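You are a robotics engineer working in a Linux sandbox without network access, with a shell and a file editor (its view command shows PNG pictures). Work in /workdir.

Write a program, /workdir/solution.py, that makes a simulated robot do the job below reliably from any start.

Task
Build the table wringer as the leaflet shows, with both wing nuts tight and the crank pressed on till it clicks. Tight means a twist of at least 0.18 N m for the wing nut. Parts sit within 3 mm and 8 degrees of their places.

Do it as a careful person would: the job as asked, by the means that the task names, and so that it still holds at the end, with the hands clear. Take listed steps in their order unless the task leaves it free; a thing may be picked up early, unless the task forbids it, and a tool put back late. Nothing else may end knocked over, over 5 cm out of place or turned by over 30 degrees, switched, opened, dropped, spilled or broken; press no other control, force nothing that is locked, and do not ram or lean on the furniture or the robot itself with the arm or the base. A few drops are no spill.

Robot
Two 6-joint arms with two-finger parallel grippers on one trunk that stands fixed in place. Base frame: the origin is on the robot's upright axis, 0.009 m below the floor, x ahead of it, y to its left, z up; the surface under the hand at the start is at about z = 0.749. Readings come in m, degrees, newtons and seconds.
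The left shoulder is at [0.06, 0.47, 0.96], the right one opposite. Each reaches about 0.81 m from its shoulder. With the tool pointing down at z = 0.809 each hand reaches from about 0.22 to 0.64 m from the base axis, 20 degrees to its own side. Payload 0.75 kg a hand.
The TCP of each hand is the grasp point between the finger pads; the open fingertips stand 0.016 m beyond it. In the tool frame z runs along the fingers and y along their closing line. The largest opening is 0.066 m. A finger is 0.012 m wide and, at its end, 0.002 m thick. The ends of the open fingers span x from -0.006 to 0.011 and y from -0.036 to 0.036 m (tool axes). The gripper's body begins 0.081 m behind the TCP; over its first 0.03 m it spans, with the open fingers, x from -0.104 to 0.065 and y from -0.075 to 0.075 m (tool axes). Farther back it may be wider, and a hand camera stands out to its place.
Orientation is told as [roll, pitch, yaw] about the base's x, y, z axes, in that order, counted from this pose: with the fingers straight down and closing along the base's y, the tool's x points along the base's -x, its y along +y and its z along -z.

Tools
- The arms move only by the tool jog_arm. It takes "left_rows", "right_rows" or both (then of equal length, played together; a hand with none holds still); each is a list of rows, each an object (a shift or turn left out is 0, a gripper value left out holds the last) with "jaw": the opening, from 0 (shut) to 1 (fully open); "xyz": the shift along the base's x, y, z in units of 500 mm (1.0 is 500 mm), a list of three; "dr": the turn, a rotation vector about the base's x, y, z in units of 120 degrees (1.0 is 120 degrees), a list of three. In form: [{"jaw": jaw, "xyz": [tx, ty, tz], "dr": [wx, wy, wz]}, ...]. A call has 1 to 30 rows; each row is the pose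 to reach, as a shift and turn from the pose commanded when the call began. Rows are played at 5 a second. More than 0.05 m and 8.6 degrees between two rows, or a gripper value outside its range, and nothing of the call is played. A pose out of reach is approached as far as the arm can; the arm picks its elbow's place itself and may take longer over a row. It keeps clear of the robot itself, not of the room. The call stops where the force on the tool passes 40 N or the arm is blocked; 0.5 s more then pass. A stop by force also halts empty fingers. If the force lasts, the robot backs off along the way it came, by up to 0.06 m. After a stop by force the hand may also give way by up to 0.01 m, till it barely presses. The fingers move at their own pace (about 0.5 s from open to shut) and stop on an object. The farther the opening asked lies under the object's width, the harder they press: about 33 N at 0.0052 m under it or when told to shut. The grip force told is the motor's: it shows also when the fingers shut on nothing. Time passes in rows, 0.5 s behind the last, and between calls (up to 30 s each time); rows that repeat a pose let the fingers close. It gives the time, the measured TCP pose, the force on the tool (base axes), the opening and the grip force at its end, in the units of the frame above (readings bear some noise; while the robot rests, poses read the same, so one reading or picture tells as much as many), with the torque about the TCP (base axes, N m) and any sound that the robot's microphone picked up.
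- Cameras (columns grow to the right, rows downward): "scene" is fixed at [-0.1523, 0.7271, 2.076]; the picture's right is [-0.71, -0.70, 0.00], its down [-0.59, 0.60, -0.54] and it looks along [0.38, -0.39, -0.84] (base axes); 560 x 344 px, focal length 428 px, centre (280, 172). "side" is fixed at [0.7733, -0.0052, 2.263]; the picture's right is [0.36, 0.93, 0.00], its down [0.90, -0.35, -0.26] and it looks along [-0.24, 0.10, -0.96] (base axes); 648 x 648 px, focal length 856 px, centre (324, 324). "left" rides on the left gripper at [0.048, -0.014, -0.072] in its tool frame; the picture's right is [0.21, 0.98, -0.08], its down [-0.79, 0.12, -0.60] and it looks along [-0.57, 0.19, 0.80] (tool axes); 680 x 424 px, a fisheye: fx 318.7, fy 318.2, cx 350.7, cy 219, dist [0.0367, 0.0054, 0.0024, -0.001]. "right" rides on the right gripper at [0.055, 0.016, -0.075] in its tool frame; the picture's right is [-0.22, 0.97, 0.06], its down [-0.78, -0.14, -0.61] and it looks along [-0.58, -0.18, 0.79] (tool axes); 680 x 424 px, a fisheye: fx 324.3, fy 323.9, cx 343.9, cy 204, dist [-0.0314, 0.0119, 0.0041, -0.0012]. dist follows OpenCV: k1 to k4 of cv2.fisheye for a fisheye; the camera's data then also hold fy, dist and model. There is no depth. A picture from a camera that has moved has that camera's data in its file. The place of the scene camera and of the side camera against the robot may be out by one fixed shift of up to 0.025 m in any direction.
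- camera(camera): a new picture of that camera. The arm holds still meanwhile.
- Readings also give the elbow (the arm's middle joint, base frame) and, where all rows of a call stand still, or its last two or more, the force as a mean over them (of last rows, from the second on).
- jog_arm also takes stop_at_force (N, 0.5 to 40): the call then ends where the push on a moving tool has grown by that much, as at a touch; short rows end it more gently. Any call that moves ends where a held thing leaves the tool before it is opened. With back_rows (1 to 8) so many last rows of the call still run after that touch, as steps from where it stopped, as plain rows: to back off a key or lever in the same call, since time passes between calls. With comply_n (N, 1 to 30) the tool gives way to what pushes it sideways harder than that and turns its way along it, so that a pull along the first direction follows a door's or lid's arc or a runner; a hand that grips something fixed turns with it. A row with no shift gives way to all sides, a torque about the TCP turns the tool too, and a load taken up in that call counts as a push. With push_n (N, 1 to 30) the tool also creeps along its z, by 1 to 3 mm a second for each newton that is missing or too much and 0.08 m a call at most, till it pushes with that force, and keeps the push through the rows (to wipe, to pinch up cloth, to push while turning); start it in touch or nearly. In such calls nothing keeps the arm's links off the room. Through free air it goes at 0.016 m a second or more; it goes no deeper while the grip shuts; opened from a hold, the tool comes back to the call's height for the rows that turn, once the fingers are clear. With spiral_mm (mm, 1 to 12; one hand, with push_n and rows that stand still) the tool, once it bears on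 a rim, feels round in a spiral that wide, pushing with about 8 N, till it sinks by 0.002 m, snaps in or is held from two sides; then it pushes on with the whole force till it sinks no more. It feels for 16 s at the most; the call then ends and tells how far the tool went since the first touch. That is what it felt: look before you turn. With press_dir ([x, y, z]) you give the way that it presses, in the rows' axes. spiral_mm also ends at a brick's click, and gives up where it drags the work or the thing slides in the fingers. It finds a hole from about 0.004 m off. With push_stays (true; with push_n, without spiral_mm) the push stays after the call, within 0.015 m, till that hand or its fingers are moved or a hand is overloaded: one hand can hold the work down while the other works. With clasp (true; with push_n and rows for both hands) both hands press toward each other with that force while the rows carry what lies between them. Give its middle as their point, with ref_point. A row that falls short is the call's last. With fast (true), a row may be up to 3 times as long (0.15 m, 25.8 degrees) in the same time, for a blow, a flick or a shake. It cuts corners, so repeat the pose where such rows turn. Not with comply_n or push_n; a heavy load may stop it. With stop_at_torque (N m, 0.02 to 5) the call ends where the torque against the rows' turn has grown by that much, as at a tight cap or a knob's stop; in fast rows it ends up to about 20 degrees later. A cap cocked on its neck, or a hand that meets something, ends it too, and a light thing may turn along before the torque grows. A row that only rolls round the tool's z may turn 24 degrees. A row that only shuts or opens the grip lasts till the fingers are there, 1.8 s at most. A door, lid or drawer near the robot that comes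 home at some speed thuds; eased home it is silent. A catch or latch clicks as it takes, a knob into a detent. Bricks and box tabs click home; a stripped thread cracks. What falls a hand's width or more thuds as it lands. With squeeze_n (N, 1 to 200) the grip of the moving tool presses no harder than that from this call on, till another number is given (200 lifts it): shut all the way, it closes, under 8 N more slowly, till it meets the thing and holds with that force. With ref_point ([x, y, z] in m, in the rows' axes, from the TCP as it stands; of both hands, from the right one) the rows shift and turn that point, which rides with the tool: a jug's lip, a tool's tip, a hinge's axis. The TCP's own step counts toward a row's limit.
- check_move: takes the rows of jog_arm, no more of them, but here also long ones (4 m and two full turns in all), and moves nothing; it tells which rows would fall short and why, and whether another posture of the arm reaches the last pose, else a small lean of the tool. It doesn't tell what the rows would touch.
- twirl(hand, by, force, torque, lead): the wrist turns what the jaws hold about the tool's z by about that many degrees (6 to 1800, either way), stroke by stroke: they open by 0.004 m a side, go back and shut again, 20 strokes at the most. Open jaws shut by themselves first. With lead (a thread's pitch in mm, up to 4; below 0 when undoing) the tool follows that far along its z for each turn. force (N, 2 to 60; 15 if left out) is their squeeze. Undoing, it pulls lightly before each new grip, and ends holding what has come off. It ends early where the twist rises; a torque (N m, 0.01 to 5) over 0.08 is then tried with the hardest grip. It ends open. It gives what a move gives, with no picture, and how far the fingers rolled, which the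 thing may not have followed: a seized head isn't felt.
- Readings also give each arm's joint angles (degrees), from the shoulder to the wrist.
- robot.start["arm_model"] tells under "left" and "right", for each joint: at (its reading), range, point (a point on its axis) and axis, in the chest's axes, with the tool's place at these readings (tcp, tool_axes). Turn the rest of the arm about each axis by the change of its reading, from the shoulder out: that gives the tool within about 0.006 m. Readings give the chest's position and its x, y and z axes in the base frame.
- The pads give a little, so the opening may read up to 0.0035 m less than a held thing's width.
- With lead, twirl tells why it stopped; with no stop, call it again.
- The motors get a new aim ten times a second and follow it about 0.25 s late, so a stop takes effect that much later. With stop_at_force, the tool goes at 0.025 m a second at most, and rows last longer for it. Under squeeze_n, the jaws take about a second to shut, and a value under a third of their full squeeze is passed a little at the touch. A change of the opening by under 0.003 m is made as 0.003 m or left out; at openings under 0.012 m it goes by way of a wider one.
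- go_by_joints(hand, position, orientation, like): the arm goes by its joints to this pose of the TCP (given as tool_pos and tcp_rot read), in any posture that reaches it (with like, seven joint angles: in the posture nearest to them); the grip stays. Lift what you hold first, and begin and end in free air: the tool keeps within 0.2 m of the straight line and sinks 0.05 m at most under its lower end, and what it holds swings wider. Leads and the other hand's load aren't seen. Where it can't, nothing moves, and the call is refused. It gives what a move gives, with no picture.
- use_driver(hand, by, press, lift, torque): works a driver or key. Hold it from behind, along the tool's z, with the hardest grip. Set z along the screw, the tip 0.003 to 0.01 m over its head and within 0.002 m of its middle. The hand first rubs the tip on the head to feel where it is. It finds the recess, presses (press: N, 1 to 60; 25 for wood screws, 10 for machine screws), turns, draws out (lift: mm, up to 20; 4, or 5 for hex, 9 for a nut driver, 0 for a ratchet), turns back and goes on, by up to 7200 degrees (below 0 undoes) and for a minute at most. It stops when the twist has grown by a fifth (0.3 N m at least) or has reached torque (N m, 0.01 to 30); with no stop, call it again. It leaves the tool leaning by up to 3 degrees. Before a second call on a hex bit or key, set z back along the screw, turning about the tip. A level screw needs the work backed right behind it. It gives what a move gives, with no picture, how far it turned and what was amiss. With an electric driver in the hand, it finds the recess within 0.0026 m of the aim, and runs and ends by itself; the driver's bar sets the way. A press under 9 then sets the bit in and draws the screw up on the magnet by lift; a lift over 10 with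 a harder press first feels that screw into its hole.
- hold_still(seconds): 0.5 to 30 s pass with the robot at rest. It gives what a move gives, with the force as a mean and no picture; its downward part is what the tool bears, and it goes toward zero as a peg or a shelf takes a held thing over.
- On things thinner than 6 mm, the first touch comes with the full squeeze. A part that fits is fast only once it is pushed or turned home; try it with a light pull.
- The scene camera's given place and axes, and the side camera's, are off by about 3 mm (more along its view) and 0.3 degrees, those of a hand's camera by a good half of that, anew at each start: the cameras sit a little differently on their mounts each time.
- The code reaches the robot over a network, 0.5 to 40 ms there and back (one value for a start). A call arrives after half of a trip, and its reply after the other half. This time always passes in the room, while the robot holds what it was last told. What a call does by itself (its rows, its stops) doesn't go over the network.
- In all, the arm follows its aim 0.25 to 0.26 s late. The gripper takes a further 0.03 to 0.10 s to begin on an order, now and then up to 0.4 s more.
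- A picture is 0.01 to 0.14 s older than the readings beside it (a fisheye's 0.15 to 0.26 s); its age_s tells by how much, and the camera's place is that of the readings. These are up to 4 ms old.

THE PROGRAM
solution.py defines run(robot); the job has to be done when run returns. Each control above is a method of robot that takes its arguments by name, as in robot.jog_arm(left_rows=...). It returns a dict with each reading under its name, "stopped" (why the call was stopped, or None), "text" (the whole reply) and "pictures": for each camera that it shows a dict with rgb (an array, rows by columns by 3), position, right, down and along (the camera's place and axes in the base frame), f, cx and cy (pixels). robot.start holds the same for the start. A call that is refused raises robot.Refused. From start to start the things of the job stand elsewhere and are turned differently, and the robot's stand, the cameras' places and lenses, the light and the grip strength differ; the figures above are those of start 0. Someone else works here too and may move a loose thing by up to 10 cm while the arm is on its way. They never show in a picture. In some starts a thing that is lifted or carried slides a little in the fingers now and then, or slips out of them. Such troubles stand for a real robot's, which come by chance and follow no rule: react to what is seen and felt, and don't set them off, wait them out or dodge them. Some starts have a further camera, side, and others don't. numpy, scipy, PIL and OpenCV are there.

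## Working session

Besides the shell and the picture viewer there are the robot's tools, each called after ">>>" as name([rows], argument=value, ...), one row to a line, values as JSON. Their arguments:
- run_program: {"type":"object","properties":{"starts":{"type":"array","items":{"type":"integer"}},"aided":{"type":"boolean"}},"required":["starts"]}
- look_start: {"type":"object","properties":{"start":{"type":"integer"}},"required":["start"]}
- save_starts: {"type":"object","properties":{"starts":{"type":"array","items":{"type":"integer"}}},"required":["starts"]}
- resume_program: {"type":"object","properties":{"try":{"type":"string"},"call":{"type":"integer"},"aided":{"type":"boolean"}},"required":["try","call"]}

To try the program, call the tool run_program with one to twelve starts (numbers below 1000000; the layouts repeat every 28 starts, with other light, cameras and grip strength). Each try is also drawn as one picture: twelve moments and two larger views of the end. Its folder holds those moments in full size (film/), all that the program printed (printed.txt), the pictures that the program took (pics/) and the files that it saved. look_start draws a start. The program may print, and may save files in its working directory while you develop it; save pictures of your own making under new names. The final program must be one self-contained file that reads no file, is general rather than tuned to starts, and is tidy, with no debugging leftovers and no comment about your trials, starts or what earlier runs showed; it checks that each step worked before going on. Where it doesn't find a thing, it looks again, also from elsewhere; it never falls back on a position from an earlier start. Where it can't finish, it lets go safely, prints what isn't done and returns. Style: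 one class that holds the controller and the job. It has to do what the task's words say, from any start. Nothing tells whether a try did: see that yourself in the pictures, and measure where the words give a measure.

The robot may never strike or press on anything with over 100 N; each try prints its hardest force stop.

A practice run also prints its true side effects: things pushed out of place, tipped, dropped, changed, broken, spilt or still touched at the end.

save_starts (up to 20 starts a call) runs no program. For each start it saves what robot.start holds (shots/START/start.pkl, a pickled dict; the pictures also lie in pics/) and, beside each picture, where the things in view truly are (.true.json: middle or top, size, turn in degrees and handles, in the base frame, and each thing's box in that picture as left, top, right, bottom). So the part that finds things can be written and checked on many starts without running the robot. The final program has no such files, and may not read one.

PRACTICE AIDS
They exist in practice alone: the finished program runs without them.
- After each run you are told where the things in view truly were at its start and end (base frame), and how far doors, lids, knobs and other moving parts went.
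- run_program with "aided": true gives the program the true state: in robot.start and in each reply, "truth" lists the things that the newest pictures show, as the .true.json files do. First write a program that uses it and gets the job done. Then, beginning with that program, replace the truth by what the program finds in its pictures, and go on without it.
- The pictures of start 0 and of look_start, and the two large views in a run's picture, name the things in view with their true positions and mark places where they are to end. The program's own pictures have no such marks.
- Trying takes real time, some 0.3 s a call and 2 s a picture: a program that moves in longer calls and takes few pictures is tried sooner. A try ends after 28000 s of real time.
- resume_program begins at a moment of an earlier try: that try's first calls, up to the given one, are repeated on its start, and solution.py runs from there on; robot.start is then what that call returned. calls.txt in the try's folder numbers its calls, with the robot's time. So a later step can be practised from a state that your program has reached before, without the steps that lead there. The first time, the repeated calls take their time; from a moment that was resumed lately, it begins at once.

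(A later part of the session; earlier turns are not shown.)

```bash
cd /workdir/dev; ./lo 063_start8 1277 1293 | cut -c1-160; for r in 7 10 11 12; do echo == $r;  sed -n '/clamp shut/,$p' ../runs/063_start$r/out.txt | grep -E "clamp shut|prod " | sed -E 's/ +/ /g; s/T eng.*cream/cream/' | cut -c1-110 ; done; sed -n '/^def sits/,/^def /p;/^PRODS/,+3p;/^STAGES/,+6p' ../src/f_plan.py
```

```text
 0 0 == checkpoint find cpu 0
1278 1892 frame frame s38 w20 n420 [-2.2 -0.5 0.2 0.1 0 0.1] 
1285 1902 prod F2.5 r3/3 frame [-8.8 -0.1 0.6 -0.2 -0.2 0.3] T eng 18.7 yz [5 -24.1] tilt 90 cream -7.2 grey -7.0
1286 1903 prod F4.8 r6/6 frame [-7.8 -0.8 0.3 -0.3 -0.3 0.2] T eng 19.7 yz [5 -24.1] tilt 90 cream -6.2 grey -6.0
1287 1904 prod F6.9 r8/8 frame [-6.9 -1.4 -0.6 -0.2 -0.3 0 ] T eng 19.7 yz [5 -24.1] tilt 90 cream -5.2 grey -6.0
1288 1905 prod F8.9 r9/9 frame [-6.2 -1.6 -0.5 -0.4 -0.4 0 ] T eng 19.7 yz [5 -24.1] tilt 90 cream -4.2 grey -5.0
1289 1906 prod F10.7 r8/8 frame [-2.1 -0.6 0.4 -0.5 -0.4 -0.4] T eng 19.7 yz [5 -24.1] tilt 90 cream -4.2 grey -1.0
1290 1908 prod F9.6 r11/12 frame [3.4 0.3 0.8 -0.3 -0.1 -0.5] T eng 19.7 yz [5 -24.1] tilt 90 cream -3.2 grey 5.0
1291 1909 prod 8.4 frame [3.7 -0.5 0.7 -0.6 0 -0.2] T eng 19.7 yz [5 -24.1] tilt 90 cream -3.2 grey 5.0
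The wringer is built.
== 7
 770 1157 clamp shut 51.3 frame [-8. -2.5 -0.1 0.1 2.6 0.3] cream -7.3 grey -7.3
 799 1207 prod F2.4 r1/3 frame [-8.7 -0.3 1.5 -0.4 -0. 0.1] cream -6.4 grey -7.3
 800 1208 prod F4.5 r6/7 frame [-8. 1.5 -0.1 0.1 -0.2 0. ] cream -6.4 grey -6.3
 801 1209 prod F6.4 r6/7 frame [-6.9 1.1 0.3 0.2 -0.3 -0.2] cream -5.4 grey -5.1
 802 1210 prod F7.8 r8/9 frame [-6.7 1.1 0.4 0.1 -0.4 -0.2] cream -5.4 grey -5.1
 803 1211 prod F9.5 r9/9 frame [-6.4 1. 0.4 0.3 -0.4 -0.3] cream -5.4 grey -5.1
 804 1212 prod F11.0 r8/9 frame [-6. 1.6 0.6 0.5 -0.5 -0.3] cream -4.5 grey -5.1
 805 1214 prod F12.5 r9/9 frame [ 4.4 -3. 0.6 0.5 -0.5 1. ] cream 6.0 grey 6.3
 806 1216 prod 7.6 frame [ 5.7 -2.9 0.6 0.6 -0.3 1.3] cream 8.2 grey 7.3
 832 1259 prod F1.8 r-3/6 frame [ 6.9 -2.1 3.8 -0.6 -0.2 -0.5] cream 7.2 grey 7.3
 833 1260 prod F3.5 r6/7 frame [ 6.4 0.2 -1.3 -0.3 -0.1 0.1] cream 7.2 grey 6.3
 834 1261 prod F5.0 r5/6 frame [ 5.3 1.6 -0.7 0.3 0.2 0.2] cream 6.0 grey 5.4
 835 1262 prod F6.0 r5/6 frame [ 4.7 -1.7 2.1 0. -0.1 -0.1] cream 6.0 grey 5.1
 836 1264 prod F7.0 r10/10 frame [ 3.9 -0.3 0.6 -0.2 -0.1 0.2] cream 5.0 grey 4.1
 837 1265 prod F7.7 r12/13 frame [ 3.6 -0.1 0.3 -0.3 -0.1 0. ] cream 5.0 grey 4.1
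 838 1266 prod F8.5 r8/8 frame [2.5 0.9 0.4 0. 0.1 0. ] cream 4.1 grey 3.2
 839 1267 prod F8.8 r10/10 frame [1.9 0.6 0.2 0. 0.1 0. ] cream 4.1 grey 2.2
 840 1268 prod F9.1 r10/10 frame [ 1.1 0.1 -0.3 0. -0. -0. ] cream 3.1 grey 2.2
 841 1269 prod F9.2 r12/13 frame [ 0.7 -0.1 0.7 0. -0. -0. ] cream 2.8 grey 1.0
 842 1270 prod F9.4 r13/14 frame [-0.4 0.8 -0.9 0.1 0.1 -0.1] cream 1.9 grey -0.0
 843 1272 prod 6.2 frame [-0.3 1.5 -0.5 0.3 -0.1 -0.3] cream 1.9 grey -0.0
 869 1318 prod F0.5 r1/1 frame [ 1.6 -0.9 0.1 -0.1 -0.1 -0.2] cream 1.9 grey -0.0
 870 1319 prod F0.8 r3/5 frame [ 1.5 0.5 -0.3 0. 0.1 -0.1] cream 1.9 grey -0.0
 871 1320 prod F1.1 r0/3 frame [ 1.4 -2.2 1.8 -0.1 -0.2 -0.2] cream 1.9 grey -0.0
 872 1321 prod F1.4 r8/10 frame [ 1.3 1.3 -1.8 0.1 -0.2 0. ] cream 1.9 grey -0.0
 873 1322 prod F1.7 r1/4 frame [ 1.1 0.5 -0.4 0.1 -0.2 -0.2] cream 1.9 grey -0.0
 874 1323 prod F2.0 r4/5 frame [ 1.1 0.3 -0.2 0.1 -0.2 -0.1] cream 1.9 grey -0.0
 875 1324 prod F2.3 r6/7 frame [ 1.3 -0.8 -0.1 -0. -0.2 0. ] cream 1.9 grey -0.0
 876 1326 prod F2.7 r6/8 frame [ 1.1 0.1 -0.6 -0.1 -0.1 -0. ] cream 1.9 grey -0.0
 877 1327 prod F3.0 r8/9 frame [ 1. 0.2 -0.7 0. 0. 0.1] cream 1.9 grey -0.0
 878 1328 prod F3.2 r5/5 frame [ 0.9 0.3 -0.6 0. 0. 0.1] cream 1.9 grey -1.0
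 879 1329 prod F3.5 r5/6 frame [ 0.8 0.3 -0.5 0. 0. 0.1] cream 1.9 grey -1.0
 880 1330 prod F3.8 r5/6 frame [ 0.7 0.3 -0.5 0. 0. 0.1] cream 0.9 grey -1.0
 881 1331 prod F4.1 r6/7 frame [ 0.6 0.2 -0.5 0. 0. 0.1] cream 0.9 grey -1.0
 882 1332 prod 1.3 frame [ 1. -0.2 -1.5 0.1 -0.4 0. ] cream 0.9 grey -1.0
== 10
1018 1595 clamp shut 58.1 frame [-5.3 4.3 1. 0.1 2.9 -0.7] cream -4.7 grey -4.1
1047 1642 prod F2.3 r4/6 frame [-4.5 0.2 0.7 -0.1 0.2 0.3] cream -4.4 grey -3.5
1048 1643 prod F4.4 r5/6 frame [-3.8 0.3 0.8 0.1 -0. 0.2] cream -4.4 grey -3.2
1049 1644 prod F5.9 r6/6 frame [-3.1 -0.1 0.7 -0. -0.1 0.2] cream -3.5 grey -2.2
1050 1645 prod F7.0 r8/8 frame [-3.1 -0.7 -0.4 -0. 0.1 0.3] cream -3.5 grey -2.2
1051 1646 prod F8.5 r9/9 frame [-3. -0.6 -0.4 -0.1 0. 0.4] cream -3.5 grey -2.2
1052 1648 prod F9.8 r12/12 frame [-2.8 -0.5 -0.2 -0. -0. 0.3] cream -3.5 grey -2.2
1053 1649 prod F11.2 r13/13 frame [-2.6 -0.1 -0. -0.3 -0.2 0.5] cream -3.2 grey -2.2
1054 1650 prod F12.3 r14/14 frame [-2.4 -0.2 -0.1 -0.3 -0.2 0.4] cream -2.2 grey -1.3
1055 1651 prod F13.4 r13/13 frame [-2.2 -0.3 -0.1 -0.3 -0.2 0.4] cream -2.2 grey -1.3
1056 1652 prod F14.3 r16/16 frame [-1.8 -0.5 -0. -0.3 -0.2 0.4] cream -2.2 grey -1.3
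1057 1653 prod F14.9 r15/15 frame [-1.1 -0.7 0.3 -0.4 -0.3 0.3] cream -1.3 grey -1.3
1058 1655 prod F15.1 r14/14 frame [ 0.2 -0.7 0.3 -0.4 -0.3 -0. ] cream -0.3 grey 1.0
1059 1656 prod 5.0 frame [ 0. 2.6 1.9 0. 0.3 -0.3] cream -0.0 grey 1.0
== 11
 858 1312 clamp shut 60.0 frame [-4. 2.6 -0.4 -0.2 2.2 -0.8] cream -3.4 grey -4.0
 887 1364 prod F1.1 r5/8 frame [-3.1 0.4 0.7 0.1 0.3 0.1] cream -4.4 grey -4.0
 888 1365 prod F2.1 r4/5 frame [-2.8 0.5 1. 0.2 0.2 0. ] cream -3.4 grey -3.0
 889 1366 prod F2.9 r4/6 frame [-2.8 0.6 0.7 0.5 0.2 -0.2] cream -3.4 grey -3.0
 890 1367 prod F3.8 r6/6 frame [-2.3 0.6 0.4 0.4 0.2 -0.1] cream -3.4 grey -3.0
 891 1368 prod F4.4 r8/9 frame [-1.7 0.2 -0.1 0.2 0.2 0. ] cream -2.4 grey -2.0
 892 1369 prod F4.7 r6/7 frame [-1.4 -0.1 -0.2 0.2 0.1 0. ] cream -2.4 grey -2.0
 893 1370 prod F5.1 r7/9 frame [-1.2 -0.2 -0.3 0.1 0.1 0. ] cream -2.4 grey -2.0
 894 1371 prod F5.4 r8/9 frame [-0.9 -0.4 -0.4 0.1 0.1 -0.1] cream -1.4 grey -1.0
 895 1373 prod F5.7 r7/7 frame [-0.8 -0.3 -0.4 0.1 0.1 -0.1] cream -1.4 grey -1.0
 896 1374 prod F6.1 r8/9 frame [-0.5 -0.2 -0.6 0.1 0.1 0. ] cream -1.4 grey -1.0
 897 1375 prod 4.2 frame [-0.4 -1.1 -1.1 0. 0.1 -0.1] cream -1.4 grey -1.0
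== 12
 908 1407 clamp shut 58.9 frame [-2.1 -1.9 0.3 0.1 2.3 0.6] cream -2.9 grey -2.0
 937 1455 prod F1.2 r-2/5 frame [-5.7 -0.3 2.4 -0.2 0.1 0.2] cream -2.9 grey -2.0
 938 1457 prod F2.3 r2/2 frame [-5.5 -0.3 1.5 -0.3 0.3 0.2] cream -1.9 grey -2.0
 939 1458 prod F3.4 r6/7 frame [-4.9 1.4 -1.2 0.1 0.1 -0.1] cream -1.9 grey -2.0
 940 1459 prod F4.3 r3/4 frame [-4.4 -0.8 1.8 -0.2 0. 0.1] cream -0.9 grey -1.0
 941 1460 prod F5.1 r9/11 frame [-4.2 -0.9 1.7 -0.2 0. 0.1] cream -0.9 grey -1.0
 942 1461 prod F5.9 r8/10 frame [-3.9 0.5 -1.3 0. 0. -0.2] cream -0.9 grey -1.0
 943 1462 prod F6.6 r5/6 frame [-3.7 -0.3 0.8 0. -0.1 -0.2] cream -0.9 grey -1.0
 944 1463 prod F7.3 r11/12 frame [-3.5 1. -0.8 0.1 -0.1 -0.4] cream -0.9 grey -1.0
 945 1464 prod F8.0 r8/8 frame [-3.3 0.9 -0.7 0.1 -0.1 -0.4] cream -0.9 grey -1.0
 946 1466 prod F8.6 r9/10 frame [-3.5 -0.6 1.5 -0.2 0.1 -0.1] cream -0.9 grey -1.0
 947 1467 prod F9.4 r13/14 frame [-3.4 -0.3 0.1 0. 0.1 -0.3] cream -0.9 grey -1.0
 948 1468 prod F10.0 r15/17 frame [-3.2 -0.1 -0.1 -0.1 0.1 -0.2] cream 0.1 grey -1.0
 949 1469 prod F10.6 r16/17 frame [-2.9 -0.1 -0.1 -0.2 0.1 -0.2] cream 0.1 grey -1.0
 950 1470 prod F11.2 r15/16 frame [-2.8 0. -0.2 -0.2 0.1 -0.2] cream 0.1 grey 0.0
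 951 1471 prod F11.7 r16/17 frame [-2.5 -0.1 -0.3 -0.2 -0. -0.2] cream 0.1 grey 0.0
 952 1472 prod F12.2 r14/15 frame [-2.4 0. -0.3 -0.1 -0.1 -0.3] cream 0.1 grey 0.0
 953 1474 prod F12.6 r15/16 frame [-2.2 0. -0.3 -0.1 -0.1 -0.3] cream 0.1 grey 0.0
 954 1475 prod F13.1 r14/14 frame [-1.8 0.1 -0.1 0.1 -0.2 -0.3] cream 1.1 grey 0.0
 955 1476 prod F13.3 r16/17 frame [-1.7 0.1 -0.1 0.2 -0.3 -0.4] cream 1.1 grey 0.0
 956 1477 prod F13.7 r17/18 frame [-1.4 0.1 -0.1 0.2 -0.3 -0.4] cream 1.1 grey 1.0
 957 1478 prod F13.9 r16/16 frame [-1.1 0.3 -0.2 0.2 -0.3 -0.4] cream 1.1 grey 1.0
 958 1479 prod F14.1 r17/18 frame [-0.8 0.2 -0.2 0.2 -0.3 -0.4] cream 1.1 grey 1.0
 959 1480 prod F14.2 r17/18 frame [-0.7 0.2 -0.2 0. -0.3 -0.3] cream 2.1 grey 1.0
 960 1482 prod F14.5 r15/15 frame [-0.4 0.1 -0.2 0.1 -0.3 -0.3] cream 2.1 grey 1.0
 961 1484 prod 3.5 frame [-1.3 -1. 1.6 -0.1 0.3 -0.3] cream 2.1 grey 1.0
PRODS = prod_poses()


def arm_points(tools, joints):
def sits(kind, error):
    if kind.name == "pan":   # anywhere in its pocket, but not with an edge on the rim
        highest = error[2] + np.abs(error[3:5]) @ kind.form.high[1::-1]
        return norm(error[:2]) < 3.2 * MM and highest < 3.5 * MM
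    return norm(error[:3]) < 2.6 * MM and norm(error[3:]) < np.radians(6)
STAGES = {"pan": (14, 6, 0), "bearing": (127, 119.7, 62), "cream roller": (112, 92, 0),
STAGES = {"pan": (14, 6, 0), "bearing": (127, 119.7, 62), "cream roller": (112, 92, 0),
          "grey roller": (72, 52, 0), "brass block": (61, 54.2, 0), "buffer": (26, 11.5, 0),
          "grey roller": (72, 52, 0), "brass block": (61, 54.2, 0), "buffer": (26, 11.5, 0),
          "bar": (33, 26.3, 0), "wing nut": (19, 12.3, 0), "crank": (45.5, 21.5, 5)}
          "bar": (33, 26.3, 0), "wing nut": (19, 12.3, 0), "crank": (45.5, 21.5, 5)}
```

```bash
cd /workdir/dev; ./tl 063_start15 513 521 523 527
```

```text
(no output)
```

View /tmp/t.jpg

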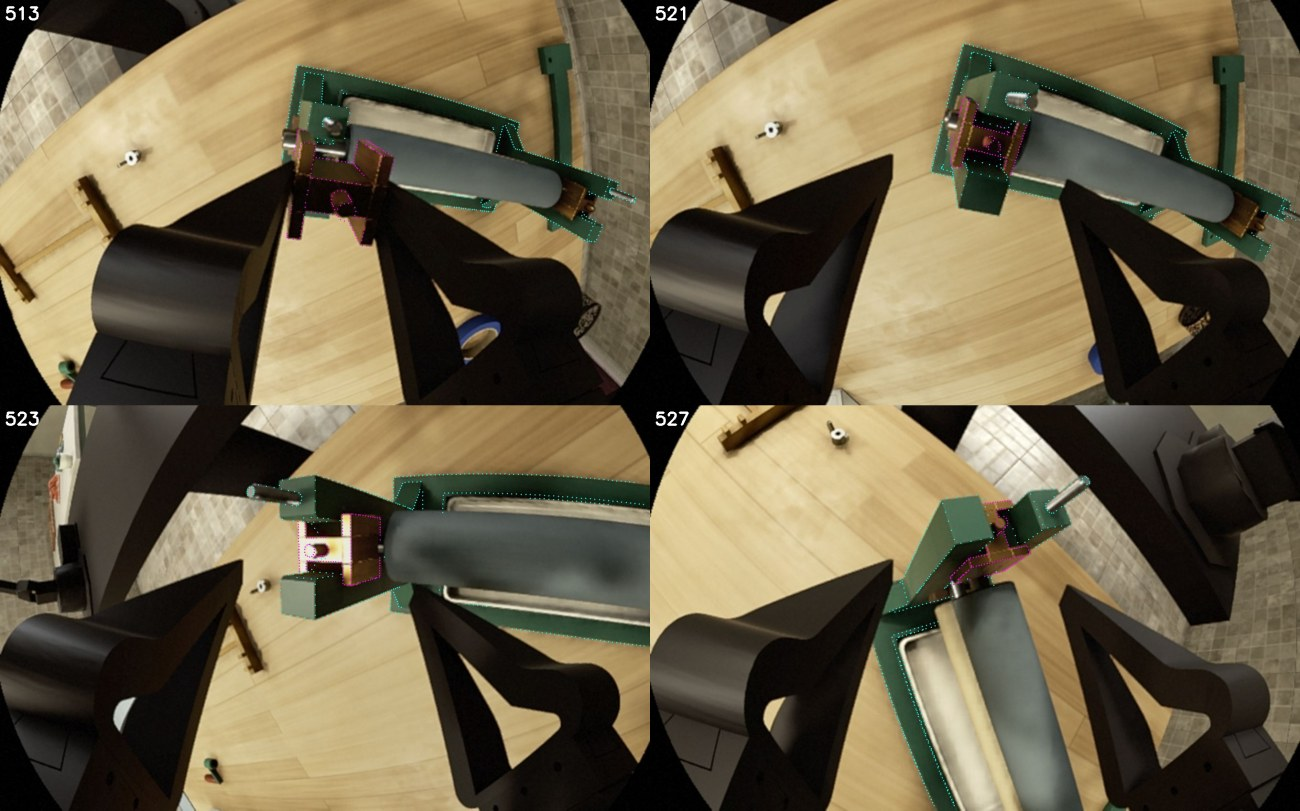

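```bash
cd /workdir/dev; cat ../src/c_parts.py
```

```text
# ---------------------------------------------------------------- the kit, in millimetres

PAINTS = ["none", "table", "green", "steel", "wood", "brass", "red", "cream", "grey", "white",
          "black", "mirror", "bore"]
SIDES = (1, -1)
CHEEK, STUD = 135.0, 21.5   # the slotted cheeks along the frame's x, their studs along its y
POST_TOP, STUD_TOP, SLOT_FLOOR, HUB_END = 179.7, 206.0, 60.0, 186.5
WEIGHTS = {"cream roller": 5.3, "grey roller": 5.2, "bar": 4.4, "brass block": 1.7, "crank": 0.8}   # N


def frame_solids():
    solids = [box(-155, 155, -68, 68, 0, 7, "green")]
    for end in SIDES:
        x0, x1 = end * CHEEK - 10, end * CHEEK + 10
        solids += [box(end * 101.5, end * 104.5, -49.5, 49.5, 7, 13, "green"),
                   box(-101.5, 101.5, end * 46.5, end * 49.5, 7, 13, "green"),
                   prism([(-62, 7), (62, 7), (31, 40), (-31, 40)], 0, x0, x1, "green"),
                   box(x0, x1, -6.75, 6.75, 40, SLOT_FLOOR, "green"),
                   lathe((end * CHEEK, STUD, 0), 2,
                         [(POST_TOP, 3), (STUD_TOP - 1, 3), (STUD_TOP, 2)], "steel")]
        for s in SIDES:
            post = [(s * 6.75, 40), (s * 31, 40), (s * 31, 156), (s * 13, 156), (s * 6.75, 148)]
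            solids += [prism(post, 0, x0, x1, "green"),
                       box(x0, x1, s * 13, s * 31, 156, POST_TOP, "green")]
    return solids


def pan_solids():
    def ring(x, y, c):
        half = [(x, y - c), (x - c, y), (c - x, y), (-x, y - c)]
        return half + [(-a, -b) for a, b in half]
    outer, inner = ring(100, 45, 3.5), ring(97.5, 42.5, 2.5)
    walls = [prism([outer[i - 1], outer[i], inner[i], inner[i - 1]], 2, 0, 18, "white")
             for i in range(8)]
    return [prism(inner, 2, 0, 2, "white"), *walls]


def bearing_solids():
    ears = [box(a * 11.2, a * 15.7, b * 6, b * 17, 0, 20, "wood") for a in SIDES for b in SIDES]
    return [box(-15.7, 15.7, -6, 6, 0, 15.5, "wood"), *ears]


def roller_solids(paint, reach):
    return [lathe((0, 0, 0), 0, [(-109, 20), (109, 20)], paint),
            lathe((0, 0, 0), 0, [(-156, 5), (-109, 5)], "steel"),
            lathe((0, 0, 0), 0, [(109, 5), (reach, 5)], "steel")]


def block_solids():
    flanges = [box(s * 11.2, s * 15.7, -17, 17, 0, 34.5, "brass") for s in SIDES]
    return [box(-11, 11, -6, 6, 0, 34.5, "brass"), *flanges,
            lathe((0, 0, 0), 2, [(34.5, 3), (46, 3)], "brass")]


def tube(radius, bore, height, paint):
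    return [lathe((0, 0, 0), 2, [(0, radius), (height, radius)], paint),
            lathe((0, 0, 0), 2, [(-0.05, bore), (height + 0.05, bore)], "bore")]


def bar_solids(z=0):
    solids = [box(-115, 115, -16, 16, z, z + 14, "green")]
    for end in SIDES:
        solids += [box(end * 115, end * 155, -31, 31, z, z + 14, "green"),
                   lathe((end * CHEEK, STUD, z), 2, [(13, 4.25), (14.05, 4.25)], "black")]
    return solids


def nut_solids():
    wing = np.array([(6.5, 2.6), (12, 5.1), (18.8, 16.2), (18.6, 20.5), (13.8, 21.7), (6.5, 11.9)])
    wings = [prism(wing * (s, 1), 0, -1.85, 1.85, "mirror") for s in SIDES]
    return [*tube(7.85, 3.4, 12.5, "mirror"), *wings]


def crank_solids():
    return [lathe((0, 0, 0), 2, [(0, 13), (28, 13)], "green"), box(0, 64, -8, 8, 23, 28, "green"),
            lathe((56, 0, 0), 2, [(28, 8), (48, 10.5), (68, 11), (88, 8)], "red")]


def rest_solids():
    solids = [box(-130, 130, -4.2, 4.2, 0, 3, "wood")]
    for end in SIDES:
        solids.append(box(end * 130, end * 141, -58, 58, 0, 20, "wood"))
        solids += [box(end * 130, end * 141, y - 2.5, y + 2.5, 20, 28, "wood")
                   for y in (-47.5, -25, 25, 47.5)]
    return solids


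def leaflet_solids():
    return [prism([(-98, 0), (98, 0), (59, 272)], 0, -215, 215, "white")]


def finger_solids(opening, knuckles=False):
    """The two fingers in the tool's frame; they toe in, so they hold with their tips."""
    def section(side, z, x0, x1, y0, y1):
        return [(x, side * (opening / 2 + y), z)
                for x, y in ((x0, y0), (x1, y0), (x1, y1), (x0, y1))]
    solids = [loft(section(s, 16, -2.6, 7.6, 0, 2), section(s, -30, -18.8, 16.8, 4.5, 22), "black")
              for s in SIDES]
    if knuckles:
        for s in SIDES:
            middle = section(s, -44, -25, 26, 3, 31)
            solids += [loft(section(s, -30, -19, 17, 4, 22), middle, "black"),
                       loft(middle, section(s, -80, -37, 30, 3, 38), "black")]
    return solids


TIP = shift(2.5 * MM, 0, 12 * MM)   # where the fingertips hold, in the tool's frame
DOWN = np.diag([-1.0, 1.0, -1.0, 1.0])
LEANS = (0, 15, -15, 30, -30, 42, -42)


def pinches(point, across, width, leans=LEANS, seating=45, cost=0.0, room=7):
    """Grips at a point, closing along the y of across, from either side and at several leans.

    Those that lean by no more than seating also serve to put the part into the wringer.
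    """
    return [Record(point=np.array(point, float), width=width, room=room, seats=abs(lean) <= seating,
                   turn=across @ ry(lean) @ rz(side) @ DOWN, cost=cost)
            for lean in leans for side in (0, 180)]


def sized(grips, scale):
    """Grips as tool poses in the part's axes, in metres."""
    return [Record(pose=shift(*grip.point * scale * MM) @ grip.turn @ inv(TIP), seats=grip.seats,
                   width=grip.width * scale * MM, cost=grip.cost,
                   opening=(grip.width * scale + 2 * grip.room) * MM) for grip in grips]


def grips_for(name):
    about = (*LEANS, 52, -52, 90, -90, 132, -132)
    if name == "frame":
        return [grip for s in SIDES for grip in pinches((CHEEK, s * 19, 128), rz(90), 20, room=9)]
    if name == "pan":
        return [*(grip for x in (-16, 0, 16)
                  for grip in pinches((x, 43.8, 12), SAME, 2.5, seating=15, cost=abs(x) / 50)),
                *pinches((98.8, 0, 9), rz(90), 2.5, seating=-1, cost=4)]
    if "roller" in name:
        return [grip for x in (-9, 0, 9)
                for grip in pinches((x, 0, -6), SAME, 40, LEANS, 15, abs(x) / 20)]
    if name == "bar":
        return [grip for x in (-25, 0, 25) for slant in (0, 13, -13)
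                for grip in pinches((x, 0, 9 if slant else 7.5), rx(slant), 32, room=6,
                                    seating=20 - abs(x), cost=(abs(x) + abs(slant)) / 6)]
    if name == "bearing":
        return [*pinches((0, 0, 10), rz(90), 31, about, 15),
                *pinches((13, 0, 10), SAME, 34, about, -1, 1.5)]
    if name == "brass block":
        return [*pinches((0, 0, 22), rz(90), 31, about, 30),
                *pinches((13, 0, 20), SAME, 34, about, -1, 2)]
    if name == "buffer":
        return pinches((0, 0, 9.7), SAME, 21, about[:11], 15)
    if name == "wing nut":
        leans = (*LEANS[1:], *(s * lean for lean in (52, 65, 80, 95, 115, 135) for s in SIDES))
        return [*pinches((0, 0, 11), SAME, 36.5, (0,), room=6),
                *pinches((0, 0, 15.5), SAME, 36.5, leans, -1, room=6)]
    if name == "crank":
        hub = [(10, 0, (0, -20)), (8, 0, (15,)), (9, 15, (0, 20)), (7.5, 15, (27,)), (7, 15, (34,))]
        handle = [(62, roll, (0, 20, 35)) for roll in (0, 20, -20)]
        grips = [grip for s in SIDES
                 for x, width, cost, places in ((0, 26, 0, hub), (56, 21.7, 3, handle))
                 for z, roll, leans in places
                 for grip in pinches((x, 0, z), rz(-s * roll) @ rx(s * 90) @ rz(s * 90), width,
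                                     leans, cost=cost, room=6)]
        for grip in grips:   # it goes on by its hub, with the hand leaning away from the wringer
            grip.seats = grip.point[0] == 0 and grip.turn[2, 2] < -0.4
        return grips
    return []


def clamp_paths(scale):
    """From either side, the open tool's way astride the crank's cheek and hub.

    It ends with the inner fingertip on the shaft.
    """
    way = MM * np.array([(-5, -62, 28), (-5, -52, 22), (-5, -44, 16), (-5, -38, 12), (-5, -24, 9),
                         (0, -22, 8), (0, 2, 5), (0, 0, 0)])
    return np.array([shift(*(way * [1, side, 1] + np.array([CHEEK - 10, 0, 85.5]) * scale * MM).T)
                     @ rx(65 * side) @ ry(2) @ rz(-95 * side) @ DOWN
                     @ shift(2.6 * MM, side * OPEN / 2, -16 * MM) for side in SIDES])


def twins_of(name, period, scale):
    """The turns after which a thing looks and works the same."""
    twins = [rz(yaw) for yaw in range(0, 360, period)]
    if "roller" in name:
        twins = [twin @ rx(roll) for roll in (0, 14, -14, 28, -28) for twin in twins]
    if name == "buffer":
        twins += [shift(z=19.5 * MM * scale) @ rx(180) @ twin for twin in twins[::6]]
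    return np.array(twins)


def make_kinds(scale):
    """The kinds of things at the kit's scale.

    A kind looks the same after a turn by its period about its z; it lies on the table in one of
    its lies, usually the first, with some wobble in height, roll and pitch. Its marks are the
    solids that tell its two ends apart.
    """
    def kind(name, solids, count, period, turns=(SAME,), wobble=(1.5, 0.4, 0.4), raised=0, marks=()):
        small = max(norm(item.corners).max() for item in solids) < 60
        form, lies = shape(solids, scale, 1.5 if small else 4), []
        for turn in turns:
            corners = apply(turn, form.corners)
            middle = (corners.min(0) + corners.max(0)) / 2 * (not raised)
            lies.append(shift(*-middle[:2], raised * scale * MM - corners[:, 2].min()) @ turn)
        return name, Record(name=name, form=form, count=count, period=period, lies=lies,
                            wobble=wobble, small=small, grips=sized(grips_for(name), scale),
                            twins=twins_of(name, period, scale), weight=WEIGHTS.get(name, 0) * scale ** 3,
                            marks=shape(marks, scale, 1.5) if marks else None)

    frame, bar = frame_solids(), bar_solids()
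    return dict([
        kind("frame", frame, 1, 360, marks=[item for item in frame if item.paint == "steel"]),
        kind("leaflet", leaflet_solids(), 1, 360, wobble=(2, 2, 0.5)),
        kind("bar", bar, 1, 360, marks=[item for item in bar if item.paint == "black"]),
        kind("grey roller", roller_solids("grey", 156), 1, 180, wobble=(3, 0.01, 1), raised=5),
        kind("pan", pan_solids(), 1, 180),
        kind("cream roller", roller_solids("cream", 180), 1, 360, wobble=(3, 0.01, 1), raised=5,
             marks=[lathe((0, 0, 0), 0, [(160, 5), (180, 5)], "steel")]),
        kind("rest", rest_solids(), 1, 180),
        kind("crank", crank_solids(), 1, 360, ry(4.5) @ rx(np.array([87.7, -87.7])), (1.5, 2, 2)),
        kind("buffer", tube(11, 4.3, 19.5, "red"), 2, 30, (SAME, ry(90))),
        kind("brass block", block_solids(), 2, 180, (SAME, rx(90), ry(90))),
        kind("bearing", bearing_solids(), 2, 180, (SAME, rx(90), ry(90), rx(180))),
        kind("wing nut", nut_solids(), 2, 180, (ry(95), SAME), (1.5, 8, 3)),
    ])
```

```bash
cd /workdir/dev; grep -h "SEAT brass" ../runs/06[13]*/out.txt | sed -E 's/ +/ /g' | cut -c1-90; grep "lower 2 buffe" ../runs/063_start8/out.txt | awk '{$1=$2=$3=$4=$5="";print}' | tr -d '[]' | awk '{printf "(%s %s %s) ",$1,$2,$3}'; echo; grep -c "lower 2 buffe" ../runs/06[13]*/out.txt | cut -d/ -f3,4 | tr '\n' ' '; sed -n '/^def seat_of/,/^def sits/p' ../src/f_plan.py
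```

```text
 412 590 SEAT brass [-0.6 0.6 -1.5 1.3 0.2 -0.1] [-0.1 1.8 -1.6] tilt 1 yaw 62.0 z [0.87, 
 450 644 SEAT brass [-0.7 -0.5 -1.4 1.3 0.4 0.2] [-0.8 -2.3 -1.6] tilt 2 yaw 63.0 z [0.869
 495 802 SEAT brass [ 0.6 -0.3 -1.2 -1.5 -0.3 0.9] [-0.1 -6.9 -1.9] tilt 2 yaw -62.0 z [0.
 514 832 SEAT brass [-0.7 -0.4 -1.4 -2.9 -0.2 0.2] [-1.3 6.6 -1.9] tilt 4 yaw 118.0 z [0.8
 558 831 SEAT brass [ 0.1 0.4 -2.2 0.7 0.6 0.8] [ 0.3 0.8 -2.4] tilt 0 yaw -97.0 z [0.868,
 594 884 SEAT brass [ 0.3 -0.1 -1.7 1.5 0.2 0.1] [-0.3 -0.8 -2.4] tilt 2 yaw -97.0 z [0.86
 451 651 SEAT brass [ 0.1 0.7 -2.2 -1. 1. 0.6] [ 0.4 0.3 -2.4] tilt 2 yaw -98.0 z [0.847, 
 487 706 SEAT brass [ 0.3 0.2 -0.4 -1.4 -0.5 -0.7] [-0.7 1.7 -2.4] tilt 3 yaw -98.0 z [0.8
 562 793 SEAT brass [ 0.3 0.2 -0.6 0.2 0. 0.8] [ 1.1 2. -1.2] tilt 3 yaw 59.0 z [0.863, 0.
 599 845 SEAT brass [ 0.5 -0.6 -2.9 0.7 0.5 0.9] [ 0.3 -2.3 -1.2] tilt 2 yaw 59.0 z [0.863
 601 848 SEAT brass [ 0.1 -0.2 -1.5 1.4 0.7 1.5] [ 0.3 -2.3 -1.2] tilt 2 yaw 59.0 z [0.863
 376 567 SEAT brass [-0.1 0.4 -3.1 -1. -0.8 0.1] [ 1.2 -0.1 -1.7] tilt 2 yaw -44.0 z [0.85
 378 571 SEAT brass [-0.4 -0.1 -1.3 -1.3 0.7 0.3] [ 1.2 -0.1 -1.7] tilt 2 yaw -44.0 z [0.8
 396 599 SEAT brass [-2. 1.2 -4.5 -0.5 1.4 -0.2] [-1.2 1.5 -1.7] tilt 2 yaw -44.0 z [0.858
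 398 602 SEAT brass [-1. -0.2 -1.4 -1.8 1.4 0.6] [-1.2 1.5 -1.7] tilt 2 yaw -44.0 z [0.858
 378 562 SEAT brass [ 0.8 -0.8 -0.3 1.6 0.1 -0.4] [ 1.1 0.3 -1.7] tilt 2 yaw 79.0 z [0.874
 414 617 SEAT brass [ 0.2 -0.4 -1.6 0.8 -0.4 0.5] [ 0.3 -2.1 -1.7] tilt 2 yaw 79.0 z [0.87
 536 802 SEAT brass [ 0. 0.5 -0.9 -1.1 0.3 0.4] [ 1.2 -0.1 -1.7] tilt 3 yaw -73.0 z [0.864
 571 854 SEAT brass [-2.1 -0.1 -2.1 -0.8 1.7 -0. ] [-0.9 1. -1.7] tilt 1 yaw 108.0 z [0.86
 573 858 SEAT brass [-1.7 -0.7 -1.3 -0.9 0.9 -0. ] [-0.9 1. -1.7] tilt 1 yaw 108.0 z [0.86
 406 582 SEAT brass [-0. 0.6 -2.7 -1.7 -1.1 -0.2] [ 1. 0.5 -1.8] tilt 4 yaw -90.0 z [0.858
 408 585 SEAT brass [-0.5 -0.2 -1.8 -2.4 0.2 0.5] [ 1. 0.5 -1.8] tilt 4 yaw -90.0 z [0.858
 443 637 SEAT brass [-0.5 0.9 -3.1 -2.1 -0.1 -0.4] [-1. -0.5 -1.8] tilt 4 yaw 90.0 z [0.85
 445 640 SEAT brass [-0.1 0.3 -2.3 -1.5 -0.6 -0.4] [-1. -0.5 -1.8] tilt 4 yaw 90.0 z [0.85
 410 634 SEAT brass [ 0.8 -0.7 -1.1 1.4 0.4 -0.5] [ 1.6 -1.5 -2. ] tilt 3 yaw 91.0 z [0.85
 445 683 SEAT brass [-0.5 -0.1 -0.5 1.5 0.5 0.3] [-0.6 0.4 -2. ] tilt 3 yaw -88.0 z [0.854
 486 692 SEAT brass [ 0.6 0.2 -0.1 0.6 0.3 -0. ] [ 0.2 -0.7 -1.5] tilt 4 yaw 60.0 z [0.846
 321 458 SEAT brass [-0.7 -0.2 -1. 1. 0.6 0. ] [-0.4 -0.9 -2.7] tilt 2 yaw -105.0 z [0.847
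 358 510 SEAT brass [ 0.1 0.3 -0.8 -1.5 -0.2 -0.7] [ 0.1 1.9 -2.7] tilt 2 yaw 75.0 z [0.84
 481 685 SEAT brass [ 0.6 -0. -1.1 -2.3 -0.5 -0.8] [ 1.1 0. -1.6] tilt 3 yaw -91.0 z [0.84
 516 739 SEAT brass [-0.2 0.6 -0.9 -1.3 0.6 -0. ] [-0.1 -0. -1.6] tilt 4 yaw -90.0 z [0.84
(-0.2 1.8 5.5) (-0.3 1.2 5.9) (-0.8 0.7 6.2) (-0. 1. 6.3) (-0. 0.2 6.3) (-1.2 1.9 6.2) (-1.5 1.2 6.2) (-0.5 1.2 6.4) (-0.7 0.4 6.4) (0.7 -0.2 6.2) (0.9 -0.5 6.4) (0.6 -0.2 6.6) (0.6 -0.9 6.7) (0.8 0.1 5.7) (-0.1 0.6 6.4) (0.4 -0.4 6.6) (-0. 0.5 5.8) (1.1 0.1 5.6) (-1.9 0.3 5.9) (-0.8 0.2 5.9) (-1.2 0.3 5.7) (-0.4 0.4 5.8) (1.2 0.2 5.2) (-0.8 1.4 5.8) (-0.4 0.7 5.9) (0.5 -0.3 5.9) (-0.1 0.8 5.4) (-0. 0.6 5.9) (0.4 0.2 5.9) (-1.2 0.9 5.9) (0.7 -0.3 5.6) (-0.5 0.5 5.8) (-0.7 1.1 5.2) (-1. 1.2 5.6) (1.2 0.3 6.2) (-0.7 0.5 6.2) (0.8 -0.9 6.2) (2.4 2.4 10.1) (0.6 -0. 6.5) (0.9 1.2 5.9) (-0.3 0.6 5.2) (0.6 1.5 5.) (-1. 1.4 4.9) (-0.8 0.3 5.) (-0.4 -0. 5.1) (0.4 0.6 5.4) (-1.1 0.6 5.5) (0. -0.1 5.3) (1.4 -0.4 6.) (0.1 -0.1 5.5) (-0.5 0.5 5.2) (-1.4 -0.1 5.6) (-0. -0.7 5.2) (-1.2 0.6 5.) (0. 1.1 5.3) (1.1 -0.4 5.6) (-0.3 1.7 5.) (-0.6 1.3 5.6) (-0.5 0.5 2.1) (-0.2 -0.1 1.1) 
061_start1/out.txt:0 061_start13/out.txt:0 061_start14/out.txt:0 061_start2/out.txt:5 061_start27/out.txt:2 061_start4/out.txt:0 061_start6/out.txt:0 063_start0/out.txt:0 063_start10/out.txt:0 063_start11/out.txt:0 063_start12/out.txt:2 063_start15/out.txt:0 063_start7/out.txt:2 063_start8/out.txt:60 def seat_of(name, end, scale):
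    """Where a part belongs, in the frame's axes; end tells which cheek it goes to."""
    x, y, z = {"pan": (0, 0, 7), "bearing": (CHEEK, 0, SLOT_FLOOR), "cream roller": (0, 0, 80.5),
               "grey roller": (0, 0, 120.5), "brass block": (CHEEK, 0, 125.5),
               "buffer": (CHEEK, 0, 160), "bar": (0, 0, POST_TOP),
               "wing nut": (CHEEK, STUD, POST_TOP + 14), "crank": (158.5, 0, 80.5)}[name]
    return shift(*np.array([x * end, y, z]) * scale * MM) @ ry(90 * (name == "crank"))


def turns_at_seat(name):
    """The turns about its own z that a part is free to have at its seat."""
    return rz(np.arange(0, 360, 15)) if name in ("wing nut", "crank") else SAME[None]


def swing_cost(cranks):
    """Let go with its handle high, a crank that is not yet home would swing off."""
    return 12 * np.maximum(cranks[..., 2, 0] + 0.7, 0)


def short_of(name, seat, distance):
    """The pose in which a part has that far left to go to its seat, in the frame's axes."""
    return (shift(x=distance) if name == "crank" else shift(z=distance)) @ seat


def misfit(name, pose, place):
    """The gap from a place to a part's pose in the frame's axes, but for the turn that is free."""
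    if name in ("pan", "bearing", "brass block", "bar"):
        return gap(pose, place)
    axis = 0 if "roller" in name else 2
    return np.append((pose - place)[:3, 3], np.cross(place[:3, axis], pose[:3, axis]))


def sits(kind, error):
```

```bash
cd /workdir/dev; grep -E "SEAT b|LEG|lower .* buffe" ../runs/063_start8/out.txt | sed -n '/LEG buffe/,/LEG bar/p' | grep -v "lower 2 " | cut -c1-120; cat tl; python - <<'E'
import cv2,numpy as np
I=[cv2.imread('/workdir/runs/063_start8/v%04d.jpg'%n) for n in (481,544,887)]
C=[cv2.resize(i[190:540,500:850],None,fx=1.3,fy=1.3) for i in I]
cv2.imwrite('/tmp/t.jpg',np.hstack(C))
E
```

```text
  76  116 LEG buffe left cost 5.4 at [402.7 162.6 747.3] tilt 0 [482.4 620.  737.9]
  90  135 LEG bar left cost 5.4 at [606.1 514.3 744.9] tilt 15 [372.8 546.5 737.9]
 516  739 LEG buffe right cost 5.7 at [ 546.8 -518.5  747.3] tilt 0 [284.4 -56.1 737.5]
 531  762 LEG buffe left cost 0.6 at [284.4 -56.1 746.6] tilt 15 seat
 575  825 LEG buffe left cost 0.5 at [399.3 126.2 746.6] tilt 15 seat
 628  897 LEG buffe left cost 0.3 at [482.4 620.  747.1] tilt 0 seat
 674  964 LEG buffe left cost 0.3 at [303.1  69.7 746.6] tilt 0 seat
 721 1025 LEG buffe left cost 0.5 at [399.3 126.2 746.6] tilt 15 seat
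 771 1094 LEG buffe left cost 0.4 at [314.  171.8 746.6] tilt 0 seat
 789 1118   lower -1 buffe [ 0.7  1.7  7.6  0.5 -0.3 -0.1] 
 793 1123   lower -1 buffe [ 0.1  1.5  7.5  0.8 -0.2  0.1] 
 797 1128   lower -1 buffe [-1.6  0.7  7.6  0.3 -0.1  0.1] 
 817 1157 LEG buffe left cost 0.3 at [303.1  69.7 746.6] tilt 0 seat
 862 1218 LEG buffe left cost 0.3 at [303.1  69.7 746.6] tilt 0 seat
 883 1244   lower -1 buffe [ 0.3  0.3  1.5  0.3 -0.3 -0.2] 
 887 1249   SEAT buffe [ 1.   0.9  0.4 -1.7  0.1  0. ] [1.1 1.  0.7] tilt 2 yaw -167.0 z [0.883, 0.902]
 887 1249 LEG buffe left cost 0.5 at [399.3 126.2 746.6] tilt 15 seat
 902 1271   lower -1 buffe [-0.2 -0.5  1.1  0.1  0.   0.1] 
 906 1275   SEAT buffe [-0.   1.3 -1.  -1.3 -0.1  0. ] [-0.1  1.   0.7] tilt 3 yaw 82.0 z [0.883, 0.902]
 906 1275 LEG bar left cost 0.2 at [328.1 556.8 744.5] tilt 15 seat
#!/usr/bin/env python
import sys,cv2,glob,numpy as np
d=sorted(glob.glob('/workdir/runs/'+sys.argv[1]))[-1]; ims=[]
for n in sys.argv[2:]:
    im=cv2.imread(d+'/v%04d.jpg'%int(n)); cv2.putText(im,n,(10,40),0,1.2,(255,255,255),3); ims.append(im)
c=1 if len(ims)==1 else 2 if len(ims)<=6 else 3
while len(ims)%c: ims.append(ims[0]*0)
im=np.vstack([np.hstack(ims[i:i+c]) for i in range(0,len(ims),c)]); s=min(1,1300/im.shape[1])
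cv2.imwrite('/tmp/t.jpg',cv2.resize(im,None,fx=s,fy=s,interpolation=cv2.INTER_AREA),[1,88])
```

View /tmp/t.jpg

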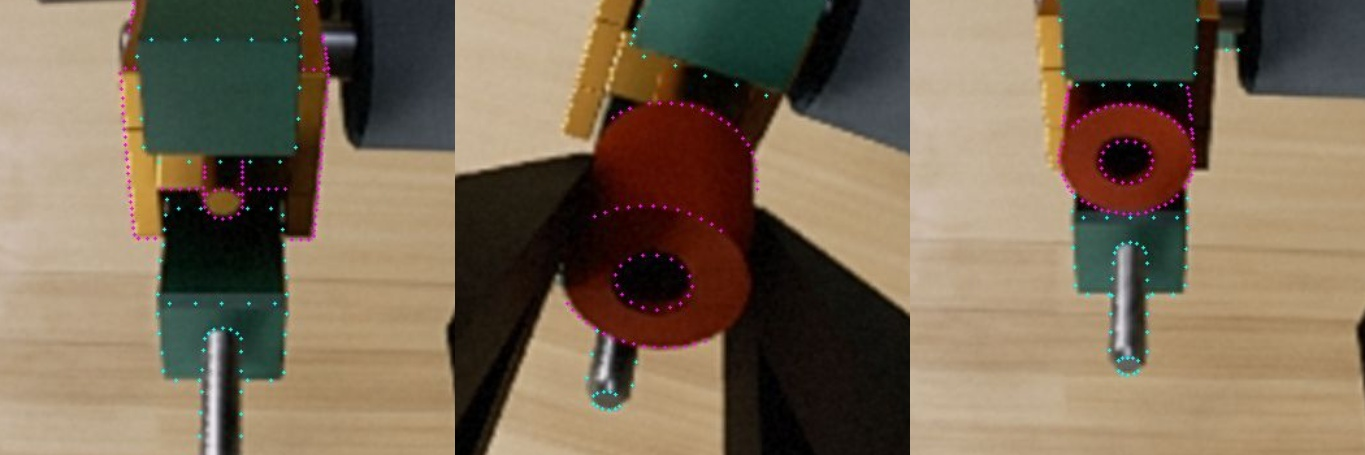

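```bash
cd /workdir/dev; sed -n '1,/^def edges_in/p' ../src/e_see.py
```

```text
# ---------------------------------------------------------------- seeing

# A paint lies inside soft bounds on log red/green, log blue/green and log brightness, each
# counted from the table's; a bound is three factors and a constant.
TINTS = {
    "table": [(26, -23, 5.5, 4.7), (0, 16, 0.3, 6.2), (-17, -7, 1.2, 6.2)],
    "green": [(-14, 4.5, -4, -1.7), (-25, -14.5, -1, -5.3)],
    "steel": [(-35, 16, -8.5, -4.4), (23, 11.5, -0.3, 5.9), (-11.5, 1, 3.4, 7.9)],
    "wood": [(-16, -7.5, -1.3, 4.2), (17, -15, -1.8, -2.9)],
    "brass": [(7.5, -20, 1.4, -5.3), (-14, -6.5, -2.6, 3.8)],
    "red": [(5, 4.5, 2, 5.6), (23, 13, -1.3, -6.4)],
    "cream": [(-61, 0, -7, -2.2), (2, -7, -7.4, 8), (22, -19, 8.8, 6.1)],
    "grey": [(-27, 5, -1.1, -3.1), (21, 18.5, 0.4, 6), (-24, 8, -18, -3.9)],
    "white": [(-33, 27, -4.3, -4.2), (41, -3, 4.7, 9.6), (-2, 0, 3.3, 7.7)],
    "black": [(0, 0, -5, -6)],
}
TINTS["mirror"] = TINTS["steel"]
FIELD_OF_VIEW = 62.0


def blur(image, width):
    return cv2.GaussianBlur(image, (0, 0), width)


def colours(rgb, softness=1.0):
    level = np.log(blur(rgb.astype(np.float32), softness) + 8)
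    return level @ np.float32([[1, 0, 0], [-1, -1, 1], [0, 1, 0]])


def table_tint(pictures):
    """The commonest warm colour in a camera's pictures, which is the table's."""
    u, v, level = np.vstack([colours(rgb, 2)[:250:3, ::3].reshape(-1, 3) for rgb in pictures]).T
    warm = (level > 4.2) & (level < 5.5) & (u - v > 0.2)
    counts, us, vs = np.histogram2d(u[warm], v[warm], 100, [(-0.3, 0.7), (-0.9, 0.1)])
    i, j = np.unravel_index(cv2.GaussianBlur(counts, (0, 0), 3).argmax(), counts.shape)
    like = warm & (np.hypot(u - us[i], v - vs[j]) < 0.1)
    return np.median([u[like], v[like], level[like]], axis=1)


def paint_odds(rgb, tint):
    """For each pixel and paint, from 0 to 255, how much it looks like that paint."""
    colour = colours(rgb) - np.float32(tint)
    like = (norm(colour[::4, ::4, :2]) < 0.08) & (np.abs(colour[::4, ::4, 2]) < 0.8)
    if like.mean() > 0.03:
        colour[..., 2] -= np.median(colour[::4, ::4, 2][like])
    odds = np.zeros((*rgb.shape[:2], len(PAINTS)), np.uint8)
    for name, bounds in TINTS.items():
        inside = [0.5 + 0.5 * np.tanh((colour @ b[:3] + b[3]) / 2) for b in np.float32(bounds)]
        odds[..., PAINTS.index(name)] = 255 * np.prod(inside, 0)
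    odds[rgb.min(2) > 240, PAINTS.index("brass")] = 200   # glare
    return odds


def clear_field(lens, size, mount, opening):
    """One where a hand's camera looks past the fingers, else zero."""
    beams = rays(lens, np.dstack(np.meshgrid(np.arange(1, size[1], 3), np.arange(1, size[0], 3))))
    fingers = shape(finger_solids(opening / MM, True), 1.0, 100)
    free = np.isinf(cast_all([(fingers, inv(mount))], beams.reshape(-1, 3))[0])
    free = free.reshape(beams.shape[:2]) & (beams[..., 2] > np.cos(np.radians(FIELD_OF_VIEW)))
    clear = cv2.resize(free.astype(np.float32), size[::-1])
    return cv2.erode(clear, np.ones((7, 7)), borderValue=0)


def odds_at(view, pixels, paints):
    height, width = view.clear.shape
    x, y = np.clip(pixels[..., 0] + 0.5, 0, width - 1), np.clip(pixels[..., 1] + 0.5, 0, height - 1)
    return view.odds[y.astype(int), x.astype(int), paints] / np.float32(255)


def support(view, edge, pixels, span):
    """How well, 0 to 1, the picture shows an outline's points at the given pixels."""
    if span not in view.blurred:
        image = blur(view.rgb.astype(np.float32), 0.6 * span)
        view.blurred[span] = np.log(image + 20)
    across, along = span * edge.normals, span * edge.normals @ [[0, 1], [-1, 0]]
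    step, drift = (norm(sample(view.blurred[span], pixels + d) - sample(view.blurred[span], pixels - d))
                   for d in (across, along))
    score = np.maximum(step - drift, 0) / (step + 0.12)
    if span < 2 and PAINTS.index("wood") in edge.paints:   # its faint edges vie with its soft shadow's
        ramp = norm(sample(view.blurred[span], pixels + 3 * across) - sample(view.blurred[span], pixels - 3 * across))
        score = score ** 0.75 * np.clip((step / (ramp + 1e-6) - 0.34) / 0.16, 0.1, 1)
    for side, paint, other in ((-1, *edge.paints), (1, *edge.paints[::-1])):
        odds = odds_at(view, pixels + side * (span + 1.5) * edge.normals,
                       np.where(paint > 0, paint, other))
        doubt = DOUBT[np.where(paint > 0, paint, other)]
        score = score * np.where(paint > 0, doubt + (1 - doubt) * odds,
                                 1 - (0.85 - 0.7 * doubt) * odds)
    return score * sample(view.clear, pixels)


DOUBT = np.array([{"wood": 0.6, "brass": 0.4, "steel": 0.3, "cream": 0.55, "white": 0.3,
                   "black": 0.3, "mirror": 0.8, "bore": 1}.get(name, 0.1) for name in PAINTS])


def nearest_edges(view, edge, reach):
    """For each outline point, the likeliest edge within reach pixels across it, and its weight."""
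    offsets = np.arange(-reach - 1, reach + 1.01, 0.5)
    pixels = edge.pixels + offsets[:, None, None] * edge.normals
    light = sample(view.light, pixels)
    slope = norm(light[2:] - light[:-2])
    before, here, after = slope[:-2], slope[1:-1], slope[2:]
    weight = support(view, edge, pixels[2:-2], 1.2) * ((here >= before) & (here > after))
    offsets = offsets[2:-2, None] + 0.25 * (after - before) / np.maximum(
        2 * here - before - after, 1e-9)
    best = (weight * np.exp(-np.square(offsets / reach))).argmax(0), np.arange(len(edge.pixels))
    return edge.pixels + np.clip(offsets[best], -99, 99)[:, None] * edge.normals, weight[best]


def displaced(prior, steps, points):
    """Points of the outer frame after small motions about the prior's pivot, in its axes."""
    local = apply(inv(prior.pivot), points)
    turns = Rotation.from_rotvec(steps[:, 3:]).as_matrix()
    return apply(prior.pivot, local @ turns.transpose(0, 2, 1) + steps[:, None, :3])


def expect(form, pose, slack, axes=np.eye(4), about=None):
    """A prior for a fit; slack holds millimetres along and degrees about the given axes."""
    pivot = axes.copy()
    pivot[:3, 3] = apply(pose, form.centre) if about is None else about
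    return Record(form=form, pose=pose, pivot=pivot,
                  spread=np.array(slack, float) * np.repeat([MM, np.pi / 180], 3))


def stepped(prior, step):
    return prior.pivot @ nudge(step) @ inv(prior.pivot) @ prior.pose


def edges_in(view, form, pose, others, spacing=3.0):
```

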